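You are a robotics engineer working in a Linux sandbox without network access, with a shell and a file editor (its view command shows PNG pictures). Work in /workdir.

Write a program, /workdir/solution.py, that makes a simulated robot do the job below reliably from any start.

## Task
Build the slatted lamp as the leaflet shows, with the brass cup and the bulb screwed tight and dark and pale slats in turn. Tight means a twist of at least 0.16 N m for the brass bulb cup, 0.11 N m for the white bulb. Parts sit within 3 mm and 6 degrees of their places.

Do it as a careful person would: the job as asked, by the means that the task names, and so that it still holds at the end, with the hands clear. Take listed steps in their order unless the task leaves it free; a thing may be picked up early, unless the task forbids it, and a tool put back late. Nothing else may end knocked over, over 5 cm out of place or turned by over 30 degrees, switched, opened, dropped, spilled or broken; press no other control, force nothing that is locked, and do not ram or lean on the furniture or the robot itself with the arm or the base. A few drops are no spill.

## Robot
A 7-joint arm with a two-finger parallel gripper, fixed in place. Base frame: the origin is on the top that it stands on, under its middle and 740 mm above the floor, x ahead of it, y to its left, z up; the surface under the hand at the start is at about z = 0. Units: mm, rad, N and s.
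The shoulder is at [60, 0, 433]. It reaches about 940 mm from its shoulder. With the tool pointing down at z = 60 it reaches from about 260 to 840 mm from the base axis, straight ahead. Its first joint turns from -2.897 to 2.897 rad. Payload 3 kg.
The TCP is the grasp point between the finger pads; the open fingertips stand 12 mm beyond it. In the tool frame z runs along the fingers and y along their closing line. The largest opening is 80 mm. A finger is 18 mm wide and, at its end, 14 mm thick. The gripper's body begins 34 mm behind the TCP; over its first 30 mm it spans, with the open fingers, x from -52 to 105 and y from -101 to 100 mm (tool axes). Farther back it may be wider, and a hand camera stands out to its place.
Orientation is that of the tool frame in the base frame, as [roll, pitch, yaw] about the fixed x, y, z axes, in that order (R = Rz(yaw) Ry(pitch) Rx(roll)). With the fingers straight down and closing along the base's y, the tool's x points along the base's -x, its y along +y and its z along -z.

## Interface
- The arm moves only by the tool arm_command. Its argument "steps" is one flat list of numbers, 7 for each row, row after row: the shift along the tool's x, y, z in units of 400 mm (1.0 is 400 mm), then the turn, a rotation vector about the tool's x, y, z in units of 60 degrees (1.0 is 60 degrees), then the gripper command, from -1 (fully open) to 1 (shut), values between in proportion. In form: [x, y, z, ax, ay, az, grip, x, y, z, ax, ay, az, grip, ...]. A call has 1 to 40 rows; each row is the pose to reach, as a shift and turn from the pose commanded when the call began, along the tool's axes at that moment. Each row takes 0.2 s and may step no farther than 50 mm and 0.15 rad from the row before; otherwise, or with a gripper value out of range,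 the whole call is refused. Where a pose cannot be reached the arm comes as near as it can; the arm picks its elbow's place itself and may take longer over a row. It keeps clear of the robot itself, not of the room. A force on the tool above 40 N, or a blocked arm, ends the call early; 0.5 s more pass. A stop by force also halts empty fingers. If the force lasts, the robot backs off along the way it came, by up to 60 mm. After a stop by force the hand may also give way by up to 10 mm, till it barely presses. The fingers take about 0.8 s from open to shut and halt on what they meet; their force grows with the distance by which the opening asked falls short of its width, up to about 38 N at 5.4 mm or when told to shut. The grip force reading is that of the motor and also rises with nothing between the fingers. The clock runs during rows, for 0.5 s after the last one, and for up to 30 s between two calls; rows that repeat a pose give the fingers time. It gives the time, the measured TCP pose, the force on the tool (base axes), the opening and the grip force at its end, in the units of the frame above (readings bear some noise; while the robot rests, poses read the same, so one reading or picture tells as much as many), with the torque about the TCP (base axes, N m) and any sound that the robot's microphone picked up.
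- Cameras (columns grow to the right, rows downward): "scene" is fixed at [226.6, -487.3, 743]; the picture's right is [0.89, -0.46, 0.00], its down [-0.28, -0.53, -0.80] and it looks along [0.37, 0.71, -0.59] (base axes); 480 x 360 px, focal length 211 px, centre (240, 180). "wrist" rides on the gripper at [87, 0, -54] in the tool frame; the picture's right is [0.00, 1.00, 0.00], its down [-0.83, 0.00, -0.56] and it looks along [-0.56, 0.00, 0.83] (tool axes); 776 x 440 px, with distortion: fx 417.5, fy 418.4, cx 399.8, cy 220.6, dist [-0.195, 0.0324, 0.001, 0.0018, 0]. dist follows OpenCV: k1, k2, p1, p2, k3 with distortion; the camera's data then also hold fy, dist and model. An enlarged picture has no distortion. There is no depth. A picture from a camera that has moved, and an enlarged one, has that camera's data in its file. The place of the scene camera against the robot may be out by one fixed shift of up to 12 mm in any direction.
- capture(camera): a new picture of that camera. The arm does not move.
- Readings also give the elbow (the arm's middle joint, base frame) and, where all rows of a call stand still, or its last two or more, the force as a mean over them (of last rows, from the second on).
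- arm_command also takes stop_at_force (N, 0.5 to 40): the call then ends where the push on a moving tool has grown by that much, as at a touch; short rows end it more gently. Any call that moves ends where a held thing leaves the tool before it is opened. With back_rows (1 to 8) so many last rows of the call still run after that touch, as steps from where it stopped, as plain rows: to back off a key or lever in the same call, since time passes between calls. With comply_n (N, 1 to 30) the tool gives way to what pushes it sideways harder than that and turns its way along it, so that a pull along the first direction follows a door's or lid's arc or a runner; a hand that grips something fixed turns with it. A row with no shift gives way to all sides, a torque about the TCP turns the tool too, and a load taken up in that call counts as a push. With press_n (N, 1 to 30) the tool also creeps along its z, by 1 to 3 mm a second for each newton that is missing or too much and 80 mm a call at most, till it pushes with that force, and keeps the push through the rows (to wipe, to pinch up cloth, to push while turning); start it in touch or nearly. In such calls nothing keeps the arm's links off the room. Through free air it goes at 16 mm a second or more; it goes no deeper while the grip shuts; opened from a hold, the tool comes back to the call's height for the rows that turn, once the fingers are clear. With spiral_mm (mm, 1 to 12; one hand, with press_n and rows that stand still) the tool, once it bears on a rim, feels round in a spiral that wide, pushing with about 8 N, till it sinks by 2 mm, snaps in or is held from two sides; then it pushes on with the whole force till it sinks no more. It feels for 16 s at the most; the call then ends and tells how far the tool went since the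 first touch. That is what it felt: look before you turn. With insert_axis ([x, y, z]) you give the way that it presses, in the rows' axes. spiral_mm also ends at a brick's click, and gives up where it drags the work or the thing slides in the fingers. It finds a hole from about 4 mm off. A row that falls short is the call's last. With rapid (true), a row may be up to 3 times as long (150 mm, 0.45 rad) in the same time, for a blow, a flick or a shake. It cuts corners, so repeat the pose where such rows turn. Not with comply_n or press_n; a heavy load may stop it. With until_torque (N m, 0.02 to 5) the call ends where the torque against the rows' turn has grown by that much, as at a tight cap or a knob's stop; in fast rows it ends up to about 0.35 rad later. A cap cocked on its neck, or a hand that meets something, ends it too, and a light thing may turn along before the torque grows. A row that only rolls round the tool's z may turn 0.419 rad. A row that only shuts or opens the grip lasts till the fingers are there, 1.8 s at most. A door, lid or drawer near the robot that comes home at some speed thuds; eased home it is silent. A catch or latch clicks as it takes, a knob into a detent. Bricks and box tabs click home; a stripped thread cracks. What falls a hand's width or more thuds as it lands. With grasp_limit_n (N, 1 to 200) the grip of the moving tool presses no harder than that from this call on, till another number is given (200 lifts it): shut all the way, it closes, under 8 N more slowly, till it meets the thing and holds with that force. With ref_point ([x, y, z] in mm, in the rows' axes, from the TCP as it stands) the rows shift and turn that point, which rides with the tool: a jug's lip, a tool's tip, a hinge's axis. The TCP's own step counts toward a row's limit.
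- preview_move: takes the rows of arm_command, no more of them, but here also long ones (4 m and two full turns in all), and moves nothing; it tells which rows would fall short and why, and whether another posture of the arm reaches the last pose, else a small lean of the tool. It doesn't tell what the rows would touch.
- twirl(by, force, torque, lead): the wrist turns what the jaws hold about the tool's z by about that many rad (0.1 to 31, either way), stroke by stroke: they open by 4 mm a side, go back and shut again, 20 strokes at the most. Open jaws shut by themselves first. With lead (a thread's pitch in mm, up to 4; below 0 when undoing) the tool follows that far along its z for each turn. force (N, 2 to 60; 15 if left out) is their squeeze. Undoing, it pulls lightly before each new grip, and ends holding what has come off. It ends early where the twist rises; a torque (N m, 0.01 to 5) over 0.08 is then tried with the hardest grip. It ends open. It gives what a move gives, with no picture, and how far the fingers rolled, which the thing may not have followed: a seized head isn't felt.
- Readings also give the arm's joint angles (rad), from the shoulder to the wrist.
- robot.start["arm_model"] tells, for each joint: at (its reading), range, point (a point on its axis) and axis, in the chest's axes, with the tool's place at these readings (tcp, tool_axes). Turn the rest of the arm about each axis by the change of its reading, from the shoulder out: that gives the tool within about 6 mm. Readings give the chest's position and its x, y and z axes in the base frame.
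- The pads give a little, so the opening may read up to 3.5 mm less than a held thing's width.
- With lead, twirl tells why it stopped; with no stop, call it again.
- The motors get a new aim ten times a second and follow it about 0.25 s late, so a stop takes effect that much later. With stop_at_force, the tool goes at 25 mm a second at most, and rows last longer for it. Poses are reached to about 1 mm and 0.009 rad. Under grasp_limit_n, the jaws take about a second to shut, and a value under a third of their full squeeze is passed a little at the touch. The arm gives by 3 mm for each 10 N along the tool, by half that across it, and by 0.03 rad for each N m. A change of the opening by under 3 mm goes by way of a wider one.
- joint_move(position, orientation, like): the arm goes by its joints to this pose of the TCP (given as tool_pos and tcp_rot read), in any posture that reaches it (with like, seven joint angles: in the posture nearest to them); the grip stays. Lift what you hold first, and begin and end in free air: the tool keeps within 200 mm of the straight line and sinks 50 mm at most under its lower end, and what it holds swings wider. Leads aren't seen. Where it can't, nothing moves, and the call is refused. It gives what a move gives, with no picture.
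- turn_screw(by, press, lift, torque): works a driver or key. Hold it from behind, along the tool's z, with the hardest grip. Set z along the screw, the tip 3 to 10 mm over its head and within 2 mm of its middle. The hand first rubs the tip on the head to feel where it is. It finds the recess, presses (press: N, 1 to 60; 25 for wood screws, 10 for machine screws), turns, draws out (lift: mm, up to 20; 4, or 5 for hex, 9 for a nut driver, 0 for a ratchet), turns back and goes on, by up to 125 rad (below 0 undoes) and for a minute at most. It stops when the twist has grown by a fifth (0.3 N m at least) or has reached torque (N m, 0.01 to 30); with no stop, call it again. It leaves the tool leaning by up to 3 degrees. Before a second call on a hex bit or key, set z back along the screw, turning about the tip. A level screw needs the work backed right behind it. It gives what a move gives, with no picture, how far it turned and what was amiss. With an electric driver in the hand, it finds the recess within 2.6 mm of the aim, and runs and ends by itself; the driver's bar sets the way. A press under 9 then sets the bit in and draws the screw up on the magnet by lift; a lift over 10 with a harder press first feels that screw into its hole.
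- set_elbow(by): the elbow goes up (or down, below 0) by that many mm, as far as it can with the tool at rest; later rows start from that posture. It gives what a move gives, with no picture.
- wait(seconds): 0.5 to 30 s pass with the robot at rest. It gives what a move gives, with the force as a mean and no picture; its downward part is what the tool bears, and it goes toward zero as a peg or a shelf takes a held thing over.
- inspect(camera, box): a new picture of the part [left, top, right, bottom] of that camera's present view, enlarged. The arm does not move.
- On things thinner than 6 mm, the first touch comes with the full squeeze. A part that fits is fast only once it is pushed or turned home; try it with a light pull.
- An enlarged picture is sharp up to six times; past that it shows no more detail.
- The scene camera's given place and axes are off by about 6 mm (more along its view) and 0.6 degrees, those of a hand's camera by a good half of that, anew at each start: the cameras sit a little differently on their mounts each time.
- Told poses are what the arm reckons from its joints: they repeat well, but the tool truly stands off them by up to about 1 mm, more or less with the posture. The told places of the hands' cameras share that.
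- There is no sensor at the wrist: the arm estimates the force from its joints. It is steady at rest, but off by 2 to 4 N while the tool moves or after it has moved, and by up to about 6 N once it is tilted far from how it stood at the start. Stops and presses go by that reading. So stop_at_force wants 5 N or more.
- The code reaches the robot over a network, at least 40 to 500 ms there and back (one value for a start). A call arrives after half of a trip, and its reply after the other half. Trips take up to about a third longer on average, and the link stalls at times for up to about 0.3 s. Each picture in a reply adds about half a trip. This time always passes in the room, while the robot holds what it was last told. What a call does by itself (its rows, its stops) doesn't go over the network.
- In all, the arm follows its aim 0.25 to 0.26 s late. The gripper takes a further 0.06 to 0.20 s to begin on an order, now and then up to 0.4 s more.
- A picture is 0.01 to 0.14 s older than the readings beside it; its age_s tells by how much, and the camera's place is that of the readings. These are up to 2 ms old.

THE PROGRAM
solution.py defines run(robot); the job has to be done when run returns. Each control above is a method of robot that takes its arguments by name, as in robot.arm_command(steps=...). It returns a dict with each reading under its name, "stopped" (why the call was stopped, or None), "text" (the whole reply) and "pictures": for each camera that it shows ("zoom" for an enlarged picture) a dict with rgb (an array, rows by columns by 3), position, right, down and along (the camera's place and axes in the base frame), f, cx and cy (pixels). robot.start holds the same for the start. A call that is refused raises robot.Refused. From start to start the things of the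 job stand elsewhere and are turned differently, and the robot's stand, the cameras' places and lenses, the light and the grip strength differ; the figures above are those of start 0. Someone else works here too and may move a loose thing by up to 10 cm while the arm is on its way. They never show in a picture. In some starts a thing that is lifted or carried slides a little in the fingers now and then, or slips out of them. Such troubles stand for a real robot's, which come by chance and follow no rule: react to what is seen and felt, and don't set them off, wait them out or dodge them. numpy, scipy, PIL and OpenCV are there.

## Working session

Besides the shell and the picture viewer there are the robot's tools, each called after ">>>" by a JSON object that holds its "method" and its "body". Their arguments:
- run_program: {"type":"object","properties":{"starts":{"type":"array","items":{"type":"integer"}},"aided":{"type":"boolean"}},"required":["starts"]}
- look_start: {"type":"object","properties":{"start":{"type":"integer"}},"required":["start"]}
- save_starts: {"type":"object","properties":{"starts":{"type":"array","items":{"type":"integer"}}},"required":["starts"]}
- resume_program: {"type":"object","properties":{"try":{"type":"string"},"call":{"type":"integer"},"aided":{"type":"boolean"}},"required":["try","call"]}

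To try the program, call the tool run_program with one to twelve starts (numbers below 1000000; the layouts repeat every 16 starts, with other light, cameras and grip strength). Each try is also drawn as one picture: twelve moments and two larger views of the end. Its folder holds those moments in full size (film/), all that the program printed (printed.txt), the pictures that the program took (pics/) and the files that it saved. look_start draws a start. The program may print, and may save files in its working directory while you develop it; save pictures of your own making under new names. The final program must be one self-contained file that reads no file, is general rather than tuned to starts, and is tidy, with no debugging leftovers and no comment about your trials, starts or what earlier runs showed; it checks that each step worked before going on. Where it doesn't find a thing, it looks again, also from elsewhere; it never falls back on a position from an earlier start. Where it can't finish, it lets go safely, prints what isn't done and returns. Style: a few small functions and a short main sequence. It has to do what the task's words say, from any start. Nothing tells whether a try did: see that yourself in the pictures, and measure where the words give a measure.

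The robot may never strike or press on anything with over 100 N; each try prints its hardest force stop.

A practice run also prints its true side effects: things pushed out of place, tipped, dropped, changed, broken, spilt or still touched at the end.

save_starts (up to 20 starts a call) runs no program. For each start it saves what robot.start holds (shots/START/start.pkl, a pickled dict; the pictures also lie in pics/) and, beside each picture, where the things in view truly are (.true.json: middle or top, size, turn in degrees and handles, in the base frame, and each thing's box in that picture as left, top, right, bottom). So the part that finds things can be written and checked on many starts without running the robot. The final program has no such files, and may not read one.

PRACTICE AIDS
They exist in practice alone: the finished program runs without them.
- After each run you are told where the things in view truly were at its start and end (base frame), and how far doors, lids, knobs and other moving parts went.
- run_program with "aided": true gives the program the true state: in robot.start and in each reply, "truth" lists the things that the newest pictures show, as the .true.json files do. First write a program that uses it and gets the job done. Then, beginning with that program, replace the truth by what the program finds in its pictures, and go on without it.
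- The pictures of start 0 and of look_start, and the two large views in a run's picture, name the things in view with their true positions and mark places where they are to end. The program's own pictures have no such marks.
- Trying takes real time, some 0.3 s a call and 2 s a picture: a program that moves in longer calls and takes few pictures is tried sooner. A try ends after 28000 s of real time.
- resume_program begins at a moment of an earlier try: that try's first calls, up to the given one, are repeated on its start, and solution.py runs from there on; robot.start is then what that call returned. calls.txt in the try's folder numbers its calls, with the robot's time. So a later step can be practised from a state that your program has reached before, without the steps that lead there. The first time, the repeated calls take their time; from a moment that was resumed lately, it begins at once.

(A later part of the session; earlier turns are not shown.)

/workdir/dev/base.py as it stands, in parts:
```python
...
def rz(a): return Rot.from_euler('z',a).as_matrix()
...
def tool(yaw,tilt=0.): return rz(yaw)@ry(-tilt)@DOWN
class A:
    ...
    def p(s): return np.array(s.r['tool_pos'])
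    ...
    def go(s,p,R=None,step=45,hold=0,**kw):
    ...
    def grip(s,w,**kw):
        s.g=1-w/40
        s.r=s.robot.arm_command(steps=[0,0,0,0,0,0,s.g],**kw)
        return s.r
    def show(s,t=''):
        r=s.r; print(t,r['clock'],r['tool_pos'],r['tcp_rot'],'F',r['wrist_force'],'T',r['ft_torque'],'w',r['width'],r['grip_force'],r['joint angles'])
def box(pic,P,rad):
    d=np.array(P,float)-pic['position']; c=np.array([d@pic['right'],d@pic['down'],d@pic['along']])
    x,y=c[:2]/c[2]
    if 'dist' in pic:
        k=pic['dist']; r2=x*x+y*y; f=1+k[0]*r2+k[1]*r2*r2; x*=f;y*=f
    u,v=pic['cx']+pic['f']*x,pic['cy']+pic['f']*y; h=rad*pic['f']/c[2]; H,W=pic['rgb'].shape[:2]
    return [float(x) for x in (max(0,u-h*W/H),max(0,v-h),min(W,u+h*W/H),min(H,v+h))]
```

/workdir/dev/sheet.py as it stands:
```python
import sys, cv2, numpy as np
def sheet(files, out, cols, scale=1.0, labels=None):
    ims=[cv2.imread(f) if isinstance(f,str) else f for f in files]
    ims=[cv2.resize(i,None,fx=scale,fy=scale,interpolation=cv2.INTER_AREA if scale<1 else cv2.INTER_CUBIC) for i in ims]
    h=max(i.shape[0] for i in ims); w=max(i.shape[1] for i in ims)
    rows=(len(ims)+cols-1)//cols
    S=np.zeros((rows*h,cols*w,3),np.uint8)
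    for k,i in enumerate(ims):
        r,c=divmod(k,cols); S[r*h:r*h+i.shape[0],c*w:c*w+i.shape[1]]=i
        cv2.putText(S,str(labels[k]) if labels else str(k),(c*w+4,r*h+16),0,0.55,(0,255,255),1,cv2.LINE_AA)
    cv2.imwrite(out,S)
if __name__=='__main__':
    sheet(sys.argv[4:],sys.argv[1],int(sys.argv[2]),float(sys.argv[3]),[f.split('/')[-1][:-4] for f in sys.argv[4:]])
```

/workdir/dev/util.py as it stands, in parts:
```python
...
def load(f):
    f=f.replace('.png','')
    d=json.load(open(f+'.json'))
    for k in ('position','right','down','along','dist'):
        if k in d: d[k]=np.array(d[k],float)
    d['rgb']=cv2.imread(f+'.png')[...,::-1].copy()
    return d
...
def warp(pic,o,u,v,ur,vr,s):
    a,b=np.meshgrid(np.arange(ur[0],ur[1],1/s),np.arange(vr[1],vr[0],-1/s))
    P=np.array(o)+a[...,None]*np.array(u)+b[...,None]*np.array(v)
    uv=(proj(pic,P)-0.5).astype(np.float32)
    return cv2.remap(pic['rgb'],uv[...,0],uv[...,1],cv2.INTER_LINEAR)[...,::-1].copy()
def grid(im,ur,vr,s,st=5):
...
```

View /workdir/dev/b.png

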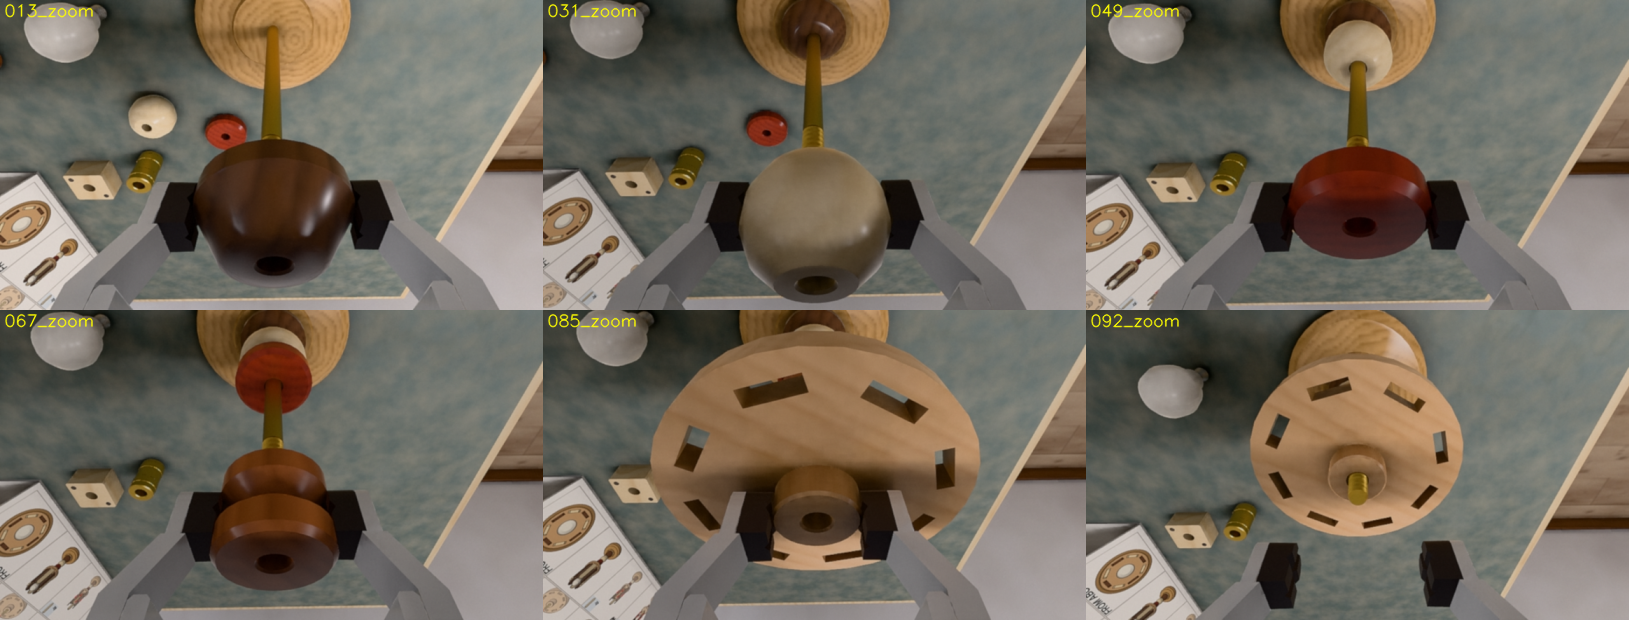

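```bash
cd /workdir; cat >> dev/base.py <<'E'
def extra(a): print('   ',{k:v for k,v in a.r.items() if k not in ('text','truth','pictures','clock','tool_pos','tcp_rot','wrist_force','ft_torque','width','grip_force','joint angles','elbow','chest position','chest axes',"joints allow a turn about the tool's z of") and not k.startswith('stopped in')})
def snap(robot,P,rad):
    w=robot.capture(camera='wrist')['pictures']['wrist']; robot.inspect(camera='wrist',box=box(w,P,rad))
def TT(a,n):
    t=[t for t in a.r['truth'] if t['name']==n]
    return {k:t[0][k] for k in ('centre','yaw','tilt','foot_top_z')} if t else None
E
cat dev/base.py > solution.py; cat >> solution.py <<'E'
def run(robot):
    a=A(robot); a.r=robot.wait(seconds=0.5)
    F=np.array([419,-84,0])
    for n,c,gz,d,yaw,top,lead,tq in [('brass bulb cup',(610,-252),34,30,-0.7,188,1.5,0.25),('white bulb',(411,-247),58,45,0.,220,2.8,0.17)]:
        a.go([a.p[0],a.p[1],320]); a.go([c[0],c[1],320],tool(yaw)); a.grip(d+20)
        a.go([c[0],c[1],100]); a.go([c[0],c[1],gz],tool(yaw),step=15); a.show(n); a.grip(0); a.show(' grip'); extra(a)
        a.go([c[0],c[1],320]); a.go([F[0],F[1],320],tool(0));a.go([F[0],F[1],top+gz+8],tool(0)); a.go([F[0],F[1],top+gz+8],tool(0)); a.show(' over')
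        snap(robot,a.p-[0,0,10],45); a.r=robot.wait(seconds=0.5); print(TT(a,n))
        a.go([F[0],F[1],top+gz-25],stop_at_force=8); a.show(' down'); extra(a); print(TT(a,n))
        a.r=robot.arm_command(steps=[0,0,0,0,0,0,1]*4,press_n=8,spiral_mm=3); a.show(' spiral'); extra(a); print(TT(a,n))
        for k in range(4):
            a.r=robot.twirl(by=31 if k else 6,force=20,torque=tq,lead=lead); a.show(' twirl'); extra(a); print(TT(a,n),TT(a,'slotted hub'),TT(a,'weighted lamp foot'))
            if k==0: print(a.r['text'])
            if k and a.r['stopped']: break
        a.g=1-a.r['width']/40
        a.go(a.p+[0,0,60]);snap(robot,[F[0],F[1],200],70)
E
```

```text
(no output)
```

>>> {"method": "resume_program", "body": {"try": "runs/006_start2", "call": 77, "aided": true}}

```text
start 2: the program ran to its end; ended at 351 s after 41 calls; force stops 1, the hardest at 40 N; side effects: none; picture: runs/007_start2/film.png
truly, at the start (base frame, mm): weighted lamp foot middle [419.0, -84.0, 94.0], turned -84.0 degrees; walnut cone middle [537.0, -430.0, 14.0], turned 160.0 degrees; maple ball middle [524.0, -221.0, 20.0], turned 152.0 degrees; red disc middle [559.0, -144.0, 8.0], turned -165.0 degrees; cherry spool middle [453.0, -387.0, 16.0], turned -148.0 degrees; slotted hub middle [729.0, -149.0, 12.0], turned -119.0 degrees; walnut slat middle [310.0, -255.0, 62.0], turned 180.0 degrees; maple slat middle [190.0, -255.0, 62.0], turned 180.0 degrees; walnut slat middle [250.0, -325.0, 62.0], turned 180.0 degrees; maple slat middle [250.0, -255.0, 62.0], turned 180.0 degrees; walnut slat middle [130.0, -255.0, 62.0], turned 180.0 degrees; maple slat middle [310.0, -325.0, 62.0], turned 180.0 degrees; walnut slat middle [190.0, -325.0,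 62.0], turned 180.0 degrees; maple slat middle [130.0, -325.0, 62.0], turned 180.0 degrees; brass bulb cup middle [610.0, -252.0, 24.0], turned 7.0 degrees; white bulb middle [411.0, -247.0, 40.0], turned 132.0 degrees
truly, at the end (base frame, mm): weighted lamp foot middle [418.0, -85.0, 94.0], turned -88.0 degrees; walnut cone middle [418.0, -85.0, 47.0], turned 160.0 degrees; maple ball middle [418.0, -85.0, 81.0], turned -165.0 degrees; slotted hub middle [418.0, -85.0, 161.0], turned -123.0 degrees; walnut slat middle [310.0, -255.0, 62.0], turned -180.0 degrees; maple slat middle [190.0, -255.0, 62.0], turned 180.0 degrees; walnut slat middle [250.0, -325.0, 62.0], turned 180.0 degrees; maple slat middle [250.0, -255.0, 62.0], turned 180.0 degrees; walnut slat middle [130.0, -255.0, 62.0], turned 180.0 degrees; maple slat middle [310.0, -325.0, 62.0], turned 180.0 degrees; walnut slat middle [190.0, -325.0, 62.0], turned 180.0 degrees; maple slat middle [130.0, -325.0, 62.0], turned 180.0 degrees; brass bulb cup middle [418.0, -85.0, 196.0], turned 23.0 degrees; white bulb middle [418.0, -85.0, 237.0], turned 135.0 degrees
418.0, -84.7, 274.1] [3.138, 0.0, -3.141] F [-3.8, -1.4, 1.2] T [0.14, -0.02, 0.06] w 42.1 41.4 [-0.159, -0.246, -0.08, 2.815, -0.03, 0.574, -0.211]
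    {'stopped': "stopped in row 1: the force on the tool changed by as much as was asked; the commanded pose now lies on the row's line, as far along as the tool got", 'stops so far': '1, the hardest at 40 N'}
{'centre': [418.0, -84.0, 245.0], 'yaw': 133.0, 'tilt': 0, 'foot_top_z': [205.0, 285.0]}
 spiral 253.9 [418.5, -85.8, 274.2] [3.136, 0.0, -3.121] F [-2.1, 5.5, 6.0] T [0.14, 0.16, 0.25] w 42.1 41.4 [-0.155, -0.244, -0.089, 2.813, -0.03, 0.572, -0.237]
    {'stopped': None, 'mean force': [-2.19, -0.53, 7.12], 'the tool went since the first touch': [-0.1, -1.1, -0.1], 'stops so far': '1, the hardest at 40 N'}
{'centre': [418.0, -85.0, 245.0], 'yaw': 135.0, 'tilt': 0, 'foot_top_z': [205.0, 285.0]}
 twirl 284.1 [418.2, -85.5, 271.1] [3.14, 0.002, -2.857] F [1.8, 1.1, -0.4] T [-0.22, 0.24, 0.15] w 65.0 0.1 [-0.103, -0.239, -0.145, 2.819, -0.059, 0.56, -0.48]
    {'stopped': None, 'mean force': [1.66, 0.93, -0.5], 'stops so far': '1, the hardest at 40 N', 'fingers rolled': 6.004, 'strokes': 4}
{'centre': [418.0, -85.0, 243.0], 'yaw': 150.0, 'tilt': 0, 'foot_top_z': [203.0, 282.0]} {'centre': [418.0, -85.0, 161.0], 'yaw': -123.0, 'tilt': 0, 'foot_top_z': [149.0, 173.0]} {'centre': [418.0, -85.0, 94.0], 'yaw': -87.0, 'tilt': 0, 'foot_top_z': [0.0, 188.0]}
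clock: 284.1
tool_pos: [418.2, -85.5, 271.1]
tcp_rot: [3.14, 0.002, -2.857]
wrist_force: [1.8, 1.1, -0.4]
mean force: [1.66, 0.93, -0.5]
ft_torque: [-0.22, 0.24, 0.15]
width: 65.0
grip_force: 0.1
joint angles: [-0.103, -0.239, -0.145, 2.819, -0.059, 0.56, -0.48]
elbow: [63.0, -12.1, 759.0]
chest position: [0.2, -0.1, 433.1]
chest axes: [[1.0, 0.0, 0.0], [0.0, 1.0, 0.0], [0.0, 0.0, 1.0]]
stops so far: 1, the hardest at 40 N
fingers rolled: 6.004
strokes: 4
 twirl 349.8 [418.0, -85.5, 265.5] [3.129, -0.002, 3.005] F [-2.3, 1.1, -0.5] T [-0.13, -0.35, 0.09] w 65.5 0.1 [-0.578, -0.23, 0.374, 2.815, 0.182, 0.552, -0.232]
    {'stopped': 'the twist at the wrist rose to the torque asked for', 'mean force': [-2.4, 1.07, -0.71], 'stops so far': '1, the hardest at 40 N', 'fingers rolled': 12.462, 'strokes': 7}
{'centre': [418.0, -85.0, 237.0], 'yaw': 135.0, 'tilt': 0, 'foot_top_z': [197.0, 277.0]} {'centre': [418.0, -85.0, 161.0], 'yaw': -123.0, 'tilt': 0, 'foot_top_z': [149.0, 173.0]} {'centre': [418.0, -85.0, 94.0], 'yaw': -88.0, 'tilt': 0, 'foot_top_z': [0.0, 188.0]}
```

```bash
cd /workdir; cut -c1-260 runs/007_start2/printed.txt | head -36 | grep -v "^[a-z_ ]*: "; python3 dev/sheet.py dev/b.png 2 0.7 $(ls runs/007_start2/pics/*_zoom.png | tail -4)
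```

```text
brass bulb cup 99.5 [609.3, -252.4, 33.2] [-3.14, -0.003, 2.438] F [-0.5, 0.7, 0.4] T [-0.3, -0.12, 0.06] w 49.9 0.1 [-0.368, 0.895, -0.054, 1.866, 0.112, 0.386, 0.199]
 grip 101.2 [609.4, -252.2, 33.3] [-3.14, -0.002, 2.447] F [-1.6, 1.1, 0.9] T [-0.24, -0.15, 0.09] w 29.5 41.8 [-0.368, 0.895, -0.052, 1.868, 0.108, 0.386, 0.192]
    {'stopped': None, 'mean force': [-1.31, 0.99, 0.81]}
 over 106.9 [419.1, -83.2, 229.6] [-3.14, -0.004, 3.138] F [2.2, -2.4, -1.1] T [0.04, 0.16, 0.22] w 29.5 42.4 [-0.185, -0.098, -0.045, 2.826, -0.017, 0.415, -0.213]
{'centre': [419.0, -83.0, 220.0], 'yaw': 47.0, 'tilt': 0, 'foot_top_z': [196.0, 243.0]}
STOP stopped in row 1: the force on the tool changed by as much as was asked; the commanded pose now lies on the row's line, as far along as the tool got
 down 109.6 [418.9, -83.9, 219.9] [-3.14, -0.004, 3.14] F [-0.1, -0.4, -0.2] T [-0.14, -0.07, 0.17] w 29.5 42.1 [-0.185, -0.061, -0.047, 2.824, -0.014, 0.38, -0.216]
    {'stopped': "stopped in row 1: the force on the tool changed by as much as was asked; the commanded pose now lies on the row's line, as far along as the tool got"}
{'centre': [419.0, -84.0, 210.0], 'yaw': 47.0, 'tilt': 0, 'foot_top_z': [186.0, 234.0]}
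 spiral 127.3 [418.1, -84.4, 211.2] [-3.136, 0.01, 3.131] F [5.9, -3.8, 7.8] T [-0.27, -0.24, 0.26] w 29.4 41.9 [-0.182, -0.035, -0.051, 2.836, -0.014, 0.328, -0.209]
    {'stopped': None, 'mean force': [-0.54, -1.38, 6.15], 'the tool went since the first touch': [-1.0, 0.4, 0.4]}
{'centre': [418.0, -84.0, 201.0], 'yaw': 46.0, 'tilt': 0, 'foot_top_z': [178.0, 225.0]}
 twirl 156.8 [418.3, -84.8, 210.3] [-3.142, -0.004, -2.861] F [-0.1, -1.2, 0.2] T [-0.01, -0.08, 0.04] w 45.6 0.1 [-0.143, -0.028, -0.091, 2.826, -0.01, 0.347, -0.506]
    {'stopped': None, 'mean force': [0.34, -1.17, -0.27], 'fingers rolled': 6.004, 'strokes': 4}
{'centre': [419.0, -84.0, 199.0], 'yaw': 62.0, 'tilt': 0, 'foot_top_z': [176.0, 223.0]} {'centre': [419.0, -85.0, 161.0], 'yaw': -119.0, 'tilt': 0, 'foot_top_z': [149.0, 173.0]} {'centre': [419.0, -84.0, 94.0], 'yaw': -83.0, 'tilt': 0, 'foot_top_z': [0.0, 188.
 twirl 219.9 [419.5, -83.1, 205.5] [3.141, -0.003, -2.649] F [-0.9, -1.1, 0.3] T [0.0, -0.11, 0.18] w 45.4 0.0 [-0.122, -0.009, -0.106, 2.824, -0.01, 0.328, -0.71]
    {'stopped': 'the twist at the wrist rose to the torque asked for', 'mean force': [-0.98, -1.02, 0.65], 'fingers rolled': 12.933, 'strokes': 7}
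{'centre': [417.0, -84.0, 196.0], 'yaw': 28.0, 'tilt': 0, 'foot_top_z': [173.0, 220.0]} {'centre': [418.0, -84.0, 161.0], 'yaw': -124.0, 'tilt': 0, 'foot_top_z': [149.0, 173.0]} {'centre': [417.0, -84.0, 94.0], 'yaw': -89.0, 'tilt': 0, 'foot_top_z': [0.0, 188.
STOP stopped in row 3: the force on the tool passed its limit at 40 N (the readings are from after the stop); the commanded pose is now the measured one
white bulb 227.6 [410.6, -247.4, 68.7] [3.131, -0.01, 3.138] F [-1.0, 0.2, -1.0] T [-0.19, -0.01, 0.15] w 65.5 0.0 [-0.511, 0.571, -0.04, 2.506, 0.314, 0.084, -0.855]
 grip 229.3 [410.5, -247.5, 68.9] [3.133, -0.009, 3.138] F [0.4, -1.3, -1.7] T [-0.1, 0.02, 0.08] w 42.1 41.1 [-0.51, 0.569, -0.042, 2.508, 0.312, 0.08, -0.853]
    {'stopped': None, 'mean force': [0.16, -0.89, -1.47], 'stops so far': '1, the hardest at 40 N'}
```

View /workdir/dev/b.png

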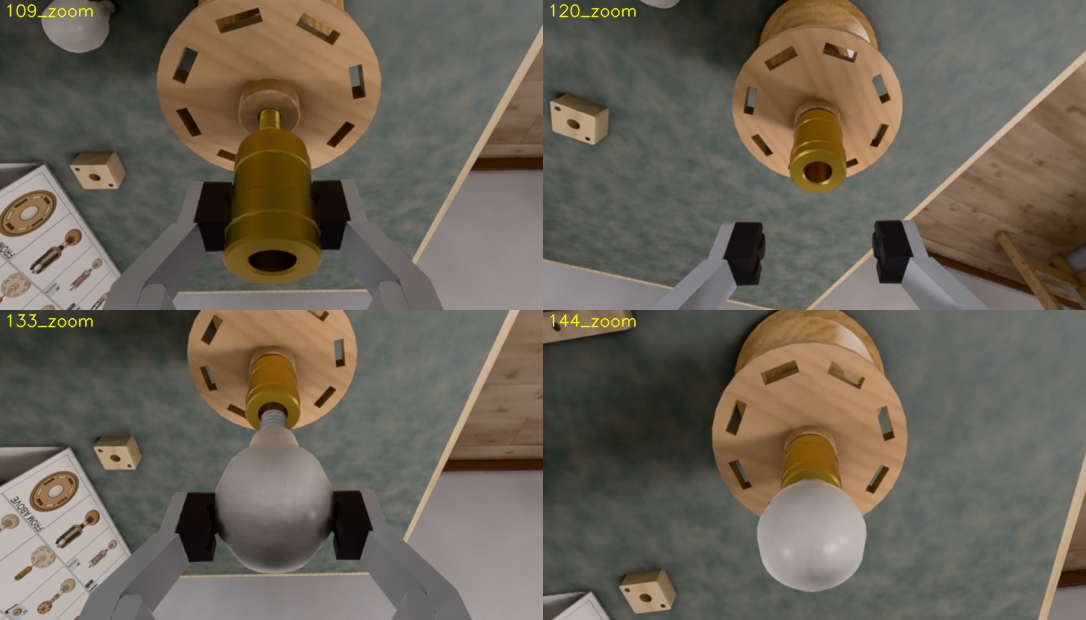

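```bash
cd /workdir; cat > dev/t.py <<'E'
import sys; sys.path.insert(0,'dev')
from util import *; from sheet import sheet
a=np.radians(-119); u=np.array([np.cos(a),np.sin(a),0]); v=np.array([-np.sin(a),np.cos(a),0])
ur=vr=(-70,70)
i1=grid(warp(load('runs/006_start2/pics/092_zoom'),[419,-85,161],u,v,ur,vr,6),ur,vr,6)
a=np.radians(45); u=np.array([np.cos(a),np.sin(a),0]); v=np.array([-np.sin(a),np.cos(a),0])
ur=vr=(-25,45)
i2=grid(warp(load('runs/005_start0/pics/040_zoom'),[484,96,16],u,v,ur,vr,12),ur,vr,12,1*5)
sheet([i1,i2],'dev/a.png',2)
E
python3 dev/t.py
```

```text
(no output)
```

View /workdir/dev/a.png

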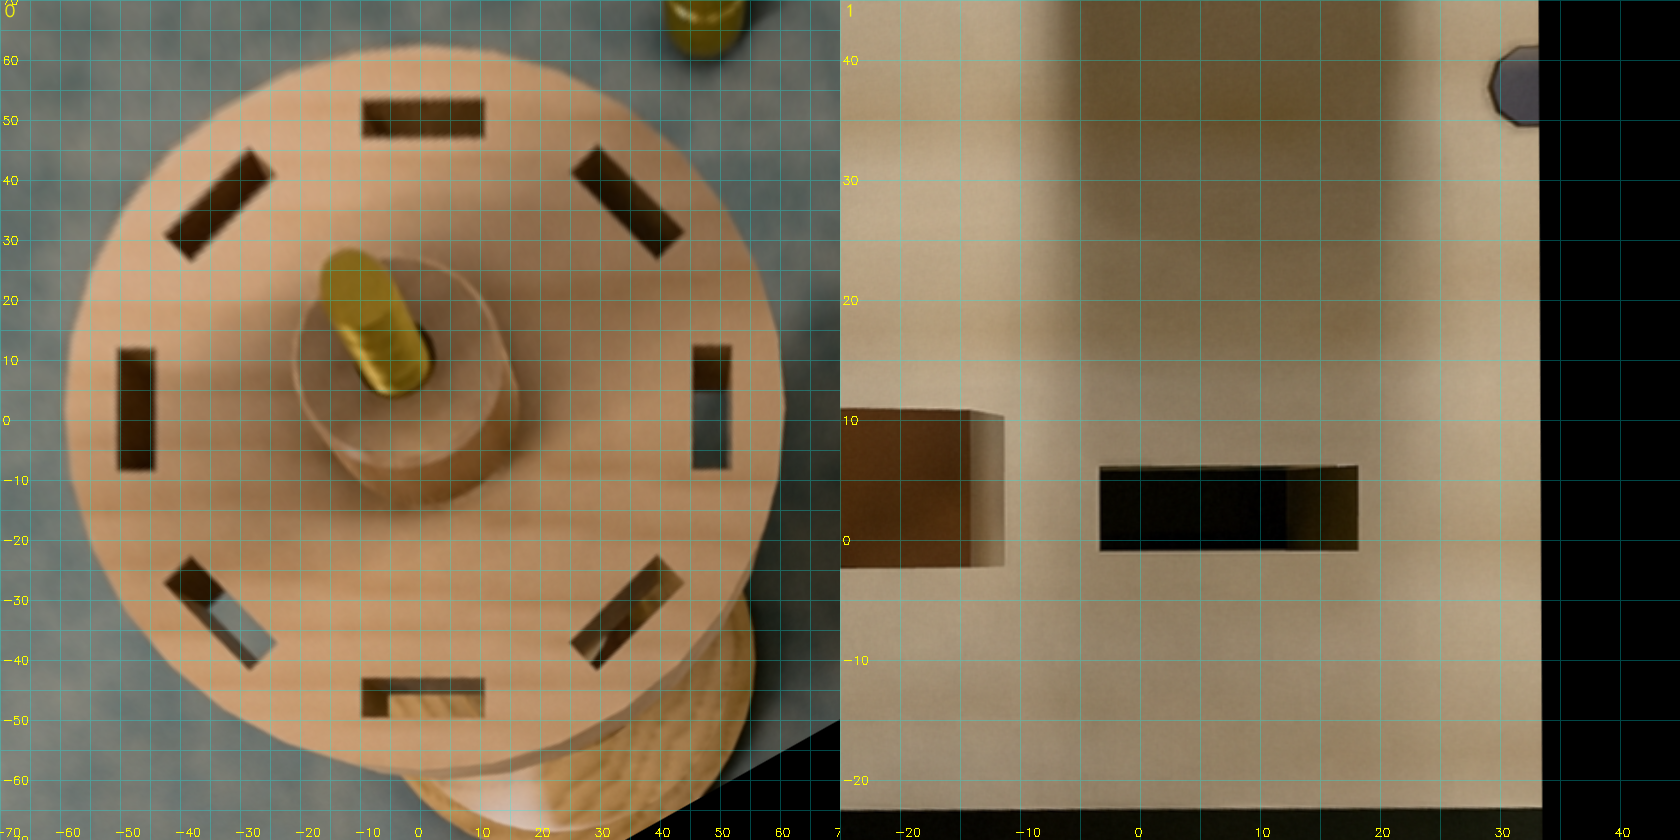

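```bash
cd /workdir; cat dev/base.py > solution.py; cat >> solution.py <<'E'
def run(robot):
    a=A(robot); a.r=robot.wait(seconds=0.5)
    def near(p):
        t=min([t for t in a.r['truth'] if t['name'].endswith('slat')],key=lambda t:np.linalg.norm(np.array(t['centre'])-p))
        return {k:t[k] for k in ('centre','yaw','tilt','foot_top_z')}
    for c,k,off,mode in [((310,-255),3,(0,0),0),((310,-325),5,(0,1.5),1),((250,-255),1,(2,-2.5),1)]:
        a.go([a.p[0],a.p[1],330]); a.go([c[0],c[1],330],tool(0.0 if k!=3 else np.pi*0.999)); a.grip(26)
        a.go([c[0],c[1],150]); a.go([c[0],c[1],104],step=15); a.show('slat'); a.grip(0); a.show(' grip')
        a.go(a.p+[0,0,20],step=5); a.show(' pull'); extra(a)
        a.go([c[0],c[1],390]);
        h=TT(a,'slotted hub'); ang=np.radians(h['yaw']+45*k); rad=np.array([np.cos(ang),np.sin(ang),0]); tan=np.array([-rad[1],rad[0],0])
        P=np.array([419,-84.5,0])+48*rad+off[0]*tan+off[1]*rad
        yaw=(ang+np.pi/2+np.pi/2)%np.pi-np.pi/2
        a.go(P+[0,0,390],tool(yaw)); a.go(P+[0,0,161+99+6],tool(yaw)); a.go(P+[0,0,161+99+5],tool(yaw)); a.show(' over'); print(P,near(a.p-[0,0,42]),TT(a,'slotted hub'))
        snap(robot,P+[0,0,163],22)
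        if mode==0:
            for i in range(9):
                a.go(a.p-[0,0,2],hold=3); a.show('  step'); extra(a)
                if a.r['wrist_force'][2]>20: break
        else:
            a.go(a.p-[0,0,20],stop_at_force=8); a.show(' down'); extra(a)
            a.r=robot.arm_command(steps=[0,0,0,0,0,0,1]*2,press_n=15,spiral_mm=4); a.show(' spiral'); extra(a)
        a.r=robot.wait(seconds=0.5); print(near(a.p-[0,0,42]),TT(a,'slotted hub'),TT(a,'weighted lamp foot'))
        a.grip(18); a.go(a.p+[0,0,50]); a.r=robot.wait(seconds=0.5); print(near(a.p-[0,0,92]),TT(a,'slotted hub'))
E
```

```text
(no output)
```

>>> {"method": "resume_program", "body": {"try": "runs/006_start2", "call": 77, "aided": true}}

```text
start 2: the program crashed; ended at 112 s after 14 calls; force stops 0; side effects: sl slat1 is still touched; picture: runs/008_start2/film.png
truly, at the start (base frame, mm): weighted lamp foot middle [419.0, -84.0, 94.0], turned -84.0 degrees; walnut cone middle [537.0, -430.0, 14.0], turned 160.0 degrees; maple ball middle [524.0, -221.0, 20.0], turned 152.0 degrees; red disc middle [559.0, -144.0, 8.0], turned -165.0 degrees; cherry spool middle [453.0, -387.0, 16.0], turned -148.0 degrees; slotted hub middle [729.0, -149.0, 12.0], turned -119.0 degrees; walnut slat middle [310.0, -255.0, 62.0], turned 180.0 degrees; maple slat middle [190.0, -255.0, 62.0], turned 180.0 degrees; walnut slat middle [250.0, -325.0, 62.0], turned 180.0 degrees; maple slat middle [250.0, -255.0, 62.0], turned 180.0 degrees; walnut slat middle [130.0, -255.0, 62.0], turned 180.0 degrees; maple slat middle [310.0, -325.0, 62.0], turned 180.0 degrees; walnut slat middle [190.0, -325.0, 62.0], turned 180.0 degrees; maple slat middle [130.0, -325.0, 62.0], turned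 180.0 degrees; brass bulb cup middle [610.0, -252.0, 24.0], turned 7.0 degrees; white bulb middle [411.0, -247.0, 40.0], turned 132.0 degrees
truly, at the end (base frame, mm): weighted lamp foot middle [419.0, -84.0, 94.0], turned -84.0 degrees; walnut cone middle [419.0, -84.0, 47.0], turned 163.0 degrees; maple ball middle [419.0, -84.0, 81.0], turned -161.0 degrees; slotted hub middle [419.0, -85.0, 161.0], turned -119.0 degrees; walnut slat middle [405.0, -139.0, 346.0], turned -116.0 degrees; maple slat middle [190.0, -255.0, 62.0], turned 180.0 degrees; walnut slat middle [250.0, -325.0, 62.0], turned 180.0 degrees; maple slat middle [250.0, -255.0, 62.0], turned 180.0 degrees; walnut slat middle [130.0, -255.0, 62.0], turned 180.0 degrees; maple slat middle [310.0, -325.0, 62.0], turned 180.0 degrees; walnut slat middle [190.0, -325.0, 62.0], turned 180.0 degrees; maple slat middle [130.0, -325.0, 62.0], turned 180.0 degrees; brass bulb cup middle [610.0, -252.0, 24.0], turned 7.0 degrees; white bulb middle [411.0, -247.0, 40.0], turned 132.0 degrees
slat 102.9 [309.6, -255.1, 103.6] [-3.142, 0.003, -0.005] F [-0.9, -0.2, -0.3] T [-0.09, -0.1, 0.32] w 25.9 0.0 [1.395, -0.545, -2.48, 2.634, -1.384, 0.333, -2.92]
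 grip 104.1 [309.5, -255.2, 103.7] [-3.142, 0.003, -0.005] F [0.0, -0.3, -1.3] T [-0.13, 0.07, 0.26] w 7.5 42.2 [1.395, -0.545, -2.48, 2.634, -1.386, 0.333, -2.92]
 pull 105.5 [309.7, -255.1, 123.6] [-3.142, 0.003, -0.005] F [-0.1, 0.3, 0.2] T [-0.04, 0.05, 0.01] w 7.5 42.0 [1.326, -0.476, -2.396, 2.677, -1.269, 0.335, -3.011]
    {'stopped': None}
 over 111.8 [405.3, -139.5, 388.1] [-3.142, 0.007, 1.11] F [-1.0, 0.7, -0.7] T [-0.35, -0.21, 0.17] w 7.5 41.6 [1.18, -1.717, -1.086, 2.543, -1.246, 1.969, -3.643]
[465.14 -71.27   0.  ] {'centre': [405.0, -139.0, 346.0], 'yaw': -116.0, 'tilt': 0, 'foot_top_z': [289.0, 404.0]} {'centre': [419.0, -85.0, 161.0], 'yaw': -119.0, 'tilt': 0, 'foot_top_z': [149.0, 173.0]}
Traceback (most recent call last):
  File "solution.py", line 57, in run
    snap(robot,P+[0,0,163],22)
    ~~~~^^^^^^^^^^^^^^^^^^^^^^
  File "solution.py", line 39, in snap
    w=robot.capture(camera='wrist')['pictures']['wrist']; robot.inspect(camera='wrist',box=box(w,P,rad))
                                                          ~~~~~~~~~~~~~^^^^^^^^^^^^^^^^^^^^^^^^^^^^^^^^^
Refused: -2.8114607440806196 is not a number from 0 to 440
```

```bash
cd /workdir; sed -i 's/tool(0.0 if k!=3 else np.pi\*0.999)/tool(0.0)/' solution.py; grep -n "tool(0.0)" solution.py | cut -c1-80
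```

```text
49:        a.go([a.p[0],a.p[1],330]); a.go([c[0],c[1],330],tool(0.0)); a.grip(26
```

>>> {"method": "resume_program", "body": {"try": "runs/006_start2", "call": 77, "aided": true}}

```text
start 2: the program ran to its end; ended at 192 s after 65 calls; force stops 0; side effects: none; picture: runs/009_start2/film.png
truly, at the start (base frame, mm): weighted lamp foot middle [419.0, -84.0, 94.0], turned -84.0 degrees; walnut cone middle [537.0, -430.0, 14.0], turned 160.0 degrees; maple ball middle [524.0, -221.0, 20.0], turned 152.0 degrees; red disc middle [559.0, -144.0, 8.0], turned -165.0 degrees; cherry spool middle [453.0, -387.0, 16.0], turned -148.0 degrees; slotted hub middle [729.0, -149.0, 12.0], turned -119.0 degrees; walnut slat middle [310.0, -255.0, 62.0], turned 180.0 degrees; maple slat middle [190.0, -255.0, 62.0], turned 180.0 degrees; walnut slat middle [250.0, -325.0, 62.0], turned 180.0 degrees; maple slat middle [250.0, -255.0, 62.0], turned 180.0 degrees; walnut slat middle [130.0, -255.0, 62.0], turned 180.0 degrees; maple slat middle [310.0, -325.0, 62.0], turned 180.0 degrees; walnut slat middle [190.0, -325.0, 62.0], turned 180.0 degrees; maple slat middle [130.0, -325.0, 62.0], turned 180.0 degrees; brass bulb cup middle [610.0, -252.0, 24.0], turned 7.0 degrees; white bulb middle [411.0, -247.0, 40.0], turned 132.0 degrees
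truly, at the end (base frame, mm): weighted lamp foot middle [419.0, -84.0, 94.0], turned -84.0 degrees; walnut cone middle [419.0, -84.0, 47.0], turned 163.0 degrees; maple ball middle [419.0, -84.0, 81.0], turned -161.0 degrees; slotted hub middle [419.0, -84.0, 161.0], turned -117.0 degrees; walnut slat middle [465.0, -69.0, 207.0], turned 107.0 degrees; maple slat middle [190.0, -255.0, 62.0], turned 180.0 degrees; walnut slat middle [250.0, -325.0, 62.0], turned 180.0 degrees; maple slat middle [435.0, -129.0, 207.0], turned -163.0 degrees; walnut slat middle [130.0, -255.0, 62.0], turned 180.0 degrees; maple slat middle [404.0, -38.0, 207.0], turned -162.0 degrees; walnut slat middle [190.0, -325.0, 62.0], turned 180.0 degrees; maple slat middle [130.0, -325.0, 62.0], turned 180.0 degrees; brass bulb cup middle [610.0, -252.0, 24.0], turned 7.0 degrees; white bulb middle [411.0, -247.0, 40.0], turned 132.0 degrees
oot_top_z': [145.0, 177.0]} {'centre': [419.0, -84.0, 94.0], 'yaw': -84.0, 'tilt': 0, 'foot_top_z': [0.0, 188.0]}
{'centre': [406.0, -37.0, 206.0], 'yaw': -164.0, 'tilt': 1, 'foot_top_z': [148.0, 263.0]} {'centre': [419.0, -84.0, 161.0], 'yaw': -119.0, 'tilt': 1, 'foot_top_z': [147.0, 175.0]}
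slat 171.0 [250.3, -255.5, 104.2] [3.138, -0.007, -3.141] F [0.5, -1.1, 0.4] T [0.04, 0.07, 0.33] w 26.4 0.0 [-0.899, 0.358, 0.103, 2.859, 0.534, -0.077, -1.335]
 grip 172.2 [250.3, -255.3, 104.7] [3.138, -0.007, -3.141] F [0.3, -0.7, 0.5] T [0.03, 0.04, 0.13] w 7.5 42.1 [-0.899, 0.354, 0.103, 2.861, 0.534, -0.075, -1.335]
 pull 173.6 [251.1, -254.7, 124.1] [3.138, -0.007, -3.141] F [0.3, 0.3, -1.3] T [-0.23, 0.11, 0.05] w 7.5 42.0 [-0.787, 0.265, 0.0, 2.889, 0.524, -0.005, -1.311]
    {'stopped': None}
 over 179.1 [433.2, -128.3, 264.7] [3.138, 0.002, -2.864] F [0.8, -2.1, 0.7] T [0.28, 0.12, 0.25] w 7.5 41.9 [-0.222, -0.143, -0.115, 2.738, -0.024, 0.545, -0.593]
[ 433.46 -127.69    0.  ] {'centre': [433.0, -128.0, 222.0], 'yaw': -164.0, 'tilt': 1, 'foot_top_z': [164.0, 280.0]} {'centre': [419.0, -84.0, 161.0], 'yaw': -119.0, 'tilt': 1, 'foot_top_z': [147.0, 175.0]}
STOP stopped in row 1: the force on the tool changed by as much as was asked; the commanded pose now lies on the row's line, as far along as the tool got
 down 180.6 [433.5, -127.8, 259.5] [3.14, 0.002, -2.864] F [-0.6, -1.4, 0.5] T [-0.01, -0.16, 0.01] w 7.5 42.4 [-0.22, -0.127, -0.115, 2.74, -0.023, 0.527, -0.592]
    {'stopped': "stopped in row 1: the force on the tool changed by as much as was asked; the commanded pose now lies on the row's line, as far along as the tool got"}
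 spiral 187.4 [436.2, -132.2, 247.5] [3.115, -0.009, -2.857] F [0.8, -0.7, 1.1] T [-0.05, 0.08, 0.21] w 7.5 42.2 [-0.218, -0.073, -0.126, 2.716, 0.016, 0.522, -0.642]
    {'stopped': 'stopped in row 2: it sank and bears again, or is held from two sides; the commanded pose is now the measured one', 'mean force': [-0.81, 0.0, 7.47], 'the tool went since the first touch': [2.5, -4.6, -11.7]}
{'centre': [435.0, -131.0, 205.0], 'yaw': -164.0, 'tilt': 2, 'foot_top_z': [148.0, 263.0]} {'centre': [419.0, -84.0, 161.0], 'yaw': -117.0, 'tilt': 2, 'foot_top_z': [146.0, 177.0]} {'centre': [419.0, -84.0, 94.0], 'yaw': -84.0, 'tilt': 0, 'foot_top_z': [0.0, 188.0]}
{'centre': [435.0, -129.0, 207.0], 'yaw': -163.0, 'tilt': 0, 'foot_top_z': [149.0, 264.0]} {'centre': [419.0, -84.0, 161.0], 'yaw': -117.0, 'tilt': 0, 'foot_top_z': [149.0, 173.0]}
```

```bash
cd /workdir; cut -c1-200 runs/009_start2/printed.txt | grep -v "^    {'stopped': None}" | head -38; python3 dev/sheet.py dev/b.png 3 0.8 $(ls runs/009_start2/pics/*_zoom.png | tail -3)
```

```text
slat 99.2 [310.6, -255.3, 104.1] [3.14, -0.005, 3.14] F [-0.4, -0.1, 0.6] T [-0.14, 0.0, 0.26] w 25.9 0.0 [-0.66, 0.384, -0.017, 2.754, 0.49, 0.01, -1.164]
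 grip 100.4 [310.6, -255.2, 103.9] [3.14, -0.005, 3.14] F [-0.7, 0.0, 1.0] T [-0.21, -0.06, 0.13] w 7.5 42.3 [-0.663, 0.386, -0.014, 2.754, 0.49, 0.009, -1.164]
 pull 101.8 [310.1, -255.0, 123.7] [3.14, -0.005, 3.14] F [-0.5, 0.8, -0.8] T [-0.22, -0.13, -0.02] w 7.5 42.0 [-0.578, 0.305, -0.103, 2.782, 0.457, 0.066, -1.129]
 over 108.2 [465.4, -72.0, 264.8] [3.141, -0.007, 1.843] F [-0.3, -0.6, -2.5] T [-0.16, 0.12, 0.07] w 7.5 41.7 [-0.391, -0.096, 0.22, 2.683, 0.049, 0.557, 1.086]
[465.14 -71.27   0.  ] {'centre': [466.0, -71.0, 223.0], 'yaw': 106.0, 'tilt': 0, 'foot_top_z': [165.0, 281.0]} {'centre': [419.0, -85.0, 161.0], 'yaw': -119.0, 'tilt': 0, 'foot_top_z': [149.0, 173.0]
  step 109.8 [465.5, -71.8, 263.3] [-3.14, -0.005, 1.843] F [0.4, -0.8, -2.4] T [-0.05, 0.04, 0.19] w 7.5 42.1 [-0.391, -0.093, 0.22, 2.683, 0.047, 0.553, 1.087]
    {'stopped': None, 'mean force': [0.32, -0.5, -2.64]}
  step 111.2 [465.3, -71.7, 261.1] [-3.14, -0.005, 1.843] F [1.1, 0.8, -0.6] T [-0.35, 0.2, 0.2] w 7.5 42.1 [-0.391, -0.086, 0.22, 2.684, 0.045, 0.546, 1.089]
    {'stopped': None, 'mean force': [0.9, 0.6, -0.58]}
  step 112.6 [465.5, -71.7, 259.4] [-3.14, -0.005, 1.843] F [-0.2, 0.4, -0.7] T [-0.36, 0.06, 0.26] w 7.5 41.9 [-0.391, -0.082, 0.22, 2.684, 0.044, 0.541, 1.091]
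    {'stopped': None, 'mean force': [-0.05, 0.56, -0.68]}
  step 114.0 [465.6, -71.8, 257.6] [-3.14, -0.005, 1.843] F [-0.1, -0.1, -0.2] T [-0.19, 0.07, 0.29] w 7.5 42.4 [-0.391, -0.075, 0.22, 2.684, 0.04, 0.534, 1.093]
    {'stopped': None, 'mean force': [-0.12, -0.2, 0.06]}
  step 115.3 [465.5, -71.7, 255.3] [-3.14, -0.005, 1.843] F [-0.9, 0.2, -0.5] T [-0.14, -0.05, 0.19] w 7.5 41.4 [-0.391, -0.07, 0.22, 2.686, 0.038, 0.527, 1.093]
    {'stopped': None, 'mean force': [-0.81, 0.09, -0.69]}
  step 116.7 [465.5, -71.7, 253.2] [-3.14, -0.005, 1.843] F [-0.9, 0.1, -0.8] T [-0.19, -0.14, 0.17] w 7.5 41.4 [-0.391, -0.063, 0.22, 2.686, 0.037, 0.52, 1.094]
    {'stopped': None, 'mean force': [-0.9, -0.04, -0.88]}
  step 118.1 [465.6, -71.9, 251.4] [-3.14, -0.005, 1.843] F [-1.8, -0.4, -0.6] T [-0.16, -0.19, 0.22] w 7.5 42.1 [-0.393, -0.058, 0.22, 2.686, 0.035, 0.515, 1.096]
    {'stopped': None, 'mean force': [-1.71, -0.29, -0.53]}
  step 119.5 [465.6, -72.0, 249.2] [-3.14, -0.005, 1.843] F [-0.9, -0.2, -1.8] T [-0.24, -0.09, 0.2] w 7.5 42.2 [-0.393, -0.052, 0.22, 2.686, 0.031, 0.508, 1.098]
    {'stopped': None, 'mean force': [-0.9, -0.13, -1.91]}
  step 120.8 [465.5, -71.7, 247.8] [-3.14, -0.005, 1.843] F [-1.6, -0.3, 0.4] T [-0.13, -0.17, 0.31] w 7.5 41.8 [-0.393, -0.047, 0.22, 2.688, 0.03, 0.504, 1.101]
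    {'stopped': None, 'mean force': [-1.69, -0.34, 0.36]}
{'centre': [465.0, -71.0, 206.0], 'yaw': 106.0, 'tilt': 0, 'foot_top_z': [149.0, 264.0]} {'centre': [419.0, -84.0, 161.0], 'yaw': -118.0, 'tilt': 1, 'foot_top_z': [147.0, 175.0]} {'centre': [419.0, -8
{'centre': [465.0, -71.0, 207.0], 'yaw': 106.0, 'tilt': 0, 'foot_top_z': [149.0, 264.0]} {'centre': [419.0, -85.0, 161.0], 'yaw': -118.0, 'tilt': 0, 'foot_top_z': [149.0, 173.0]}
slat 132.7 [310.0, -324.1, 104.1] [-3.14, -0.002, -3.14] F [1.3, -0.2, -0.4] T [-0.06, 0.22, 0.24] w 25.5 0.3 [-0.663, 0.442, -0.14, 2.602, 0.51, 0.117, -1.299]
 grip 133.7 [309.9, -324.1, 104.0] [-3.14, -0.002, -3.14] F [1.0, -0.4, -0.6] T [-0.09, 0.22, 0.24] w 7.5 41.8 [-0.663, 0.44, -0.14, 2.602, 0.51, 0.117, -1.299]
 pull 135.1 [310.2, -324.2, 124.0] [-3.141, -0.003, -3.14] F [-1.1, -1.4, -1.8] T [-0.02, -0.11, 0.07] w 7.5 41.9 [-0.602, 0.374, -0.211, 2.628, 0.464, 0.166, -1.258]
 over 140.8 [404.9, -37.7, 264.9] [3.138, 0.0, -2.838] F [-0.8, -0.5, -1.4] T [0.01, -0.14, 0.17] w 7.5 42.3 [-0.086, -0.281, -0.028, 2.883, -0.009, 0.539, -0.407]
[404.53 -37.16   0.  ] {'centre': [405.0, -37.0, 223.0], 'yaw': -163.0, 'tilt': 0, 'foot_top_z': [165.0, 281.0]} {'centre': [419.0, -85.0, 161.0], 'yaw': -118.0, 'tilt': 0, 'foot_top_z': [149.0, 173.0
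STOP stopped in row 1: the force on the tool changed by as much as was asked; the commanded pose now lies on the row's line, as far along as the tool got
 down 142.6 [404.9, -38.2, 248.0] [3.138, 0.0, -2.838] F [0.0, 0.2, 0.5] T [-0.22, 0.11, 0.2] w 7.5 42.0 [-0.084, -0.222, -0.03, 2.89, -0.009, 0.475, -0.41]
    {'stopped': "stopped in row 1: the force on the tool changed by as much as was asked; the commanded pose now lies on the row's line, as far along as the tool got"}
 spiral 159.8 [406.0, -39.0, 246.1] [3.142, 0.009, -2.859] F [0.6, 2.8, 5.6] T [-0.21, -0.05, 0.21] w 7.3 41.8 [-0.086, -0.215, -0.031, 2.894, -0.009, 0.454, -0.393]
    {'stopped': None, 'mean force': [-0.72, -0.7, 7.03], 'the tool went since the first touch': [0.8, -0.9, -1.1]}
{'centre': [406.0, -39.0, 205.0], 'yaw': -164.0, 'tilt': 0, 'foot_top_z': [147.0, 263.0]} {'centre': [419.0, -84.0, 161.0], 'yaw': -119.0, 'tilt': 3, 'foot_top_z': [145.0, 177.0]} {'centre': [419.0, -
{'centre': [406.0, -37.0, 206.0], 'yaw': -164.0, 'tilt': 1, 'foot_top_z': [148.0, 263.0]} {'centre': [419.0, -84.0, 161.0], 'yaw': -119.0, 'tilt': 1, 'foot_top_z': [147.0, 175.0]}
slat 171.0 [250.3, -255.5, 104.2] [3.138, -0.007, -3.141] F [0.5, -1.1, 0.4] T [0.04, 0.07, 0.33] w 26.4 0.0 [-0.899, 0.358, 0.103, 2.859, 0.534, -0.077, -1.335]
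```

View /workdir/dev/b.png

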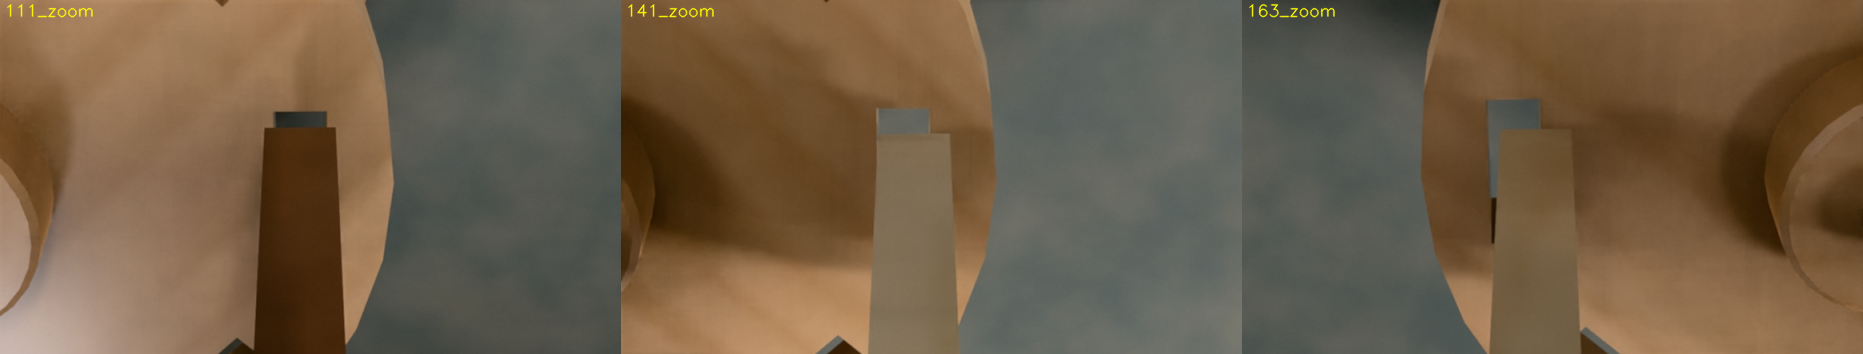

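```bash
cd /workdir; cat > dev/kin.py <<'E'
class Chain:
    def __init__(s,start):
        m=start['arm_model']; s.at=np.array(m['at']); s.lo,s.hi=np.array(m['range']).T
        o=np.array(start['chest position']).round()
        s.pt=np.array(m['point'])+o; s.ax=np.array(m['axis']); s.tcp=np.array(m['tcp'])+o; s.R0=np.array(m['tool_axes']).T
    def fk(s,q):
        q=np.atleast_2d(q); n=len(q); R=np.tile(np.eye(3),(n,1,1)); t=np.zeros((n,3)); P=[];Ax=[]
        for j in range(7):
            P.append(R@s.pt[j]+t); Ax.append(R@s.ax[j])
            R=R@Rot.from_rotvec(np.outer(q[:,j]-s.at[j],s.ax[j])).as_matrix(); t=P[-1]-R@s.pt[j]
        return R@s.tcp+t,R@s.R0,np.stack(P,1),np.stack(Ax,1)
    def ik(s,p,R):
        p=np.atleast_2d(p).astype(float); R=R.reshape(-1,3,3); n=len(p)
        az=np.arctan2(p[:,1],p[:,0]-60); yaw=np.arctan2(-R[:,0,1],R[:,1,1])
        q=np.tile([0,.3,0,2.1,0,.7,0.],(n,1)); q[:,0]=az; q[:,6]=(az-yaw+.785+np.pi)%(2*np.pi)-np.pi-.785
        for it in range(60):
            t,Rt,P,Ax=s.fk(q)
            e=np.concatenate([(p-t)/300,Rot.from_matrix(R@Rt.transpose(0,2,1)).as_rotvec()],1)
            J=np.concatenate([np.cross(Ax,t[:,None]-P)/300,Ax],2).transpose(0,2,1)
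            Ji=J.transpose(0,2,1)@np.linalg.inv(J@J.transpose(0,2,1)+1e-3*np.eye(6))
            z=np.maximum(s.lo+.25-q,0)-np.maximum(q-s.hi+.25,0); z[:,2]-=.1*q[:,2]
            if it>50: z*=0
            dq=(Ji@(e[...,None]-J@z[...,None]))[...,0]+z
            q=np.clip(q+dq/np.maximum(1,np.abs(dq).max(1,keepdims=True)/.4),s.lo+.05,s.hi-.05)
        return q,np.linalg.norm(e,axis=1)<.004
def jm(a,ch,p,R):
    q,ok=ch.ik(p,R); t=a.r['clock']
    a.r=a.robot.joint_move(position=[float(x) for x in p],orientation=[float(x) for x in Rot.from_matrix(R).as_euler('xyz')],like=[float(x) for x in q[0]])
    print('jm',ok,q[0],'dt',round(a.r['clock']-t,1),a.r['stopped']); a.show('   ')
E
cat dev/base.py dev/kin.py > solution.py; cat >> solution.py <<'E'
def run(robot):
    a=A(robot); ch=Chain(robot.start); S=robot.start['pictures']['scene']
    print(ch.fk(a.r['joint angles'])[0],a.p)
    c=S['position']+300*S['along']; print(c,S['along'])
    for yaw in (-2.55,-0.98,0.59):
        try: jm(a,ch,[330,-270,440],tool(yaw))
        except robot.Refused as e: print(e)
        robot.inspect(camera='scene',box=box(S,a.p+[0,0,50],100))
    jm(a,ch,[330,-270,440],tool(0.98-3.14,0.9)); robot.inspect(camera='scene',box=box(S,a.p,90))
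    jm(a,ch,[419,-84,260],tool(0.3)); a.grip(30); a.go([419,-84,168]); a.r=robot.wait(seconds=1); extra(a)
    a.grip(0); a.show(); 
    for k in range(7):
        a.go(a.p,a.R@rz(0.02),hold=6); a.show(' turn'); print(TT(a,'weighted lamp foot'))
    a.go(a.p+[0,0,25],step=10); a.r=robot.wait(seconds=1); extra(a); print(TT(a,'weighted lamp foot'))
    a.go(a.p+[80,90,0],step=20); a.r=robot.wait(seconds=1); extra(a); print(TT(a,'weighted lamp foot'))
    a.go(a.p-[0,0,26],step=8); a.r=robot.wait(seconds=1); extra(a); a.grip(30); a.go(a.p+[0,0,60]); print(TT(a,'weighted lamp foot'))
E
```

```text
(no output)
```

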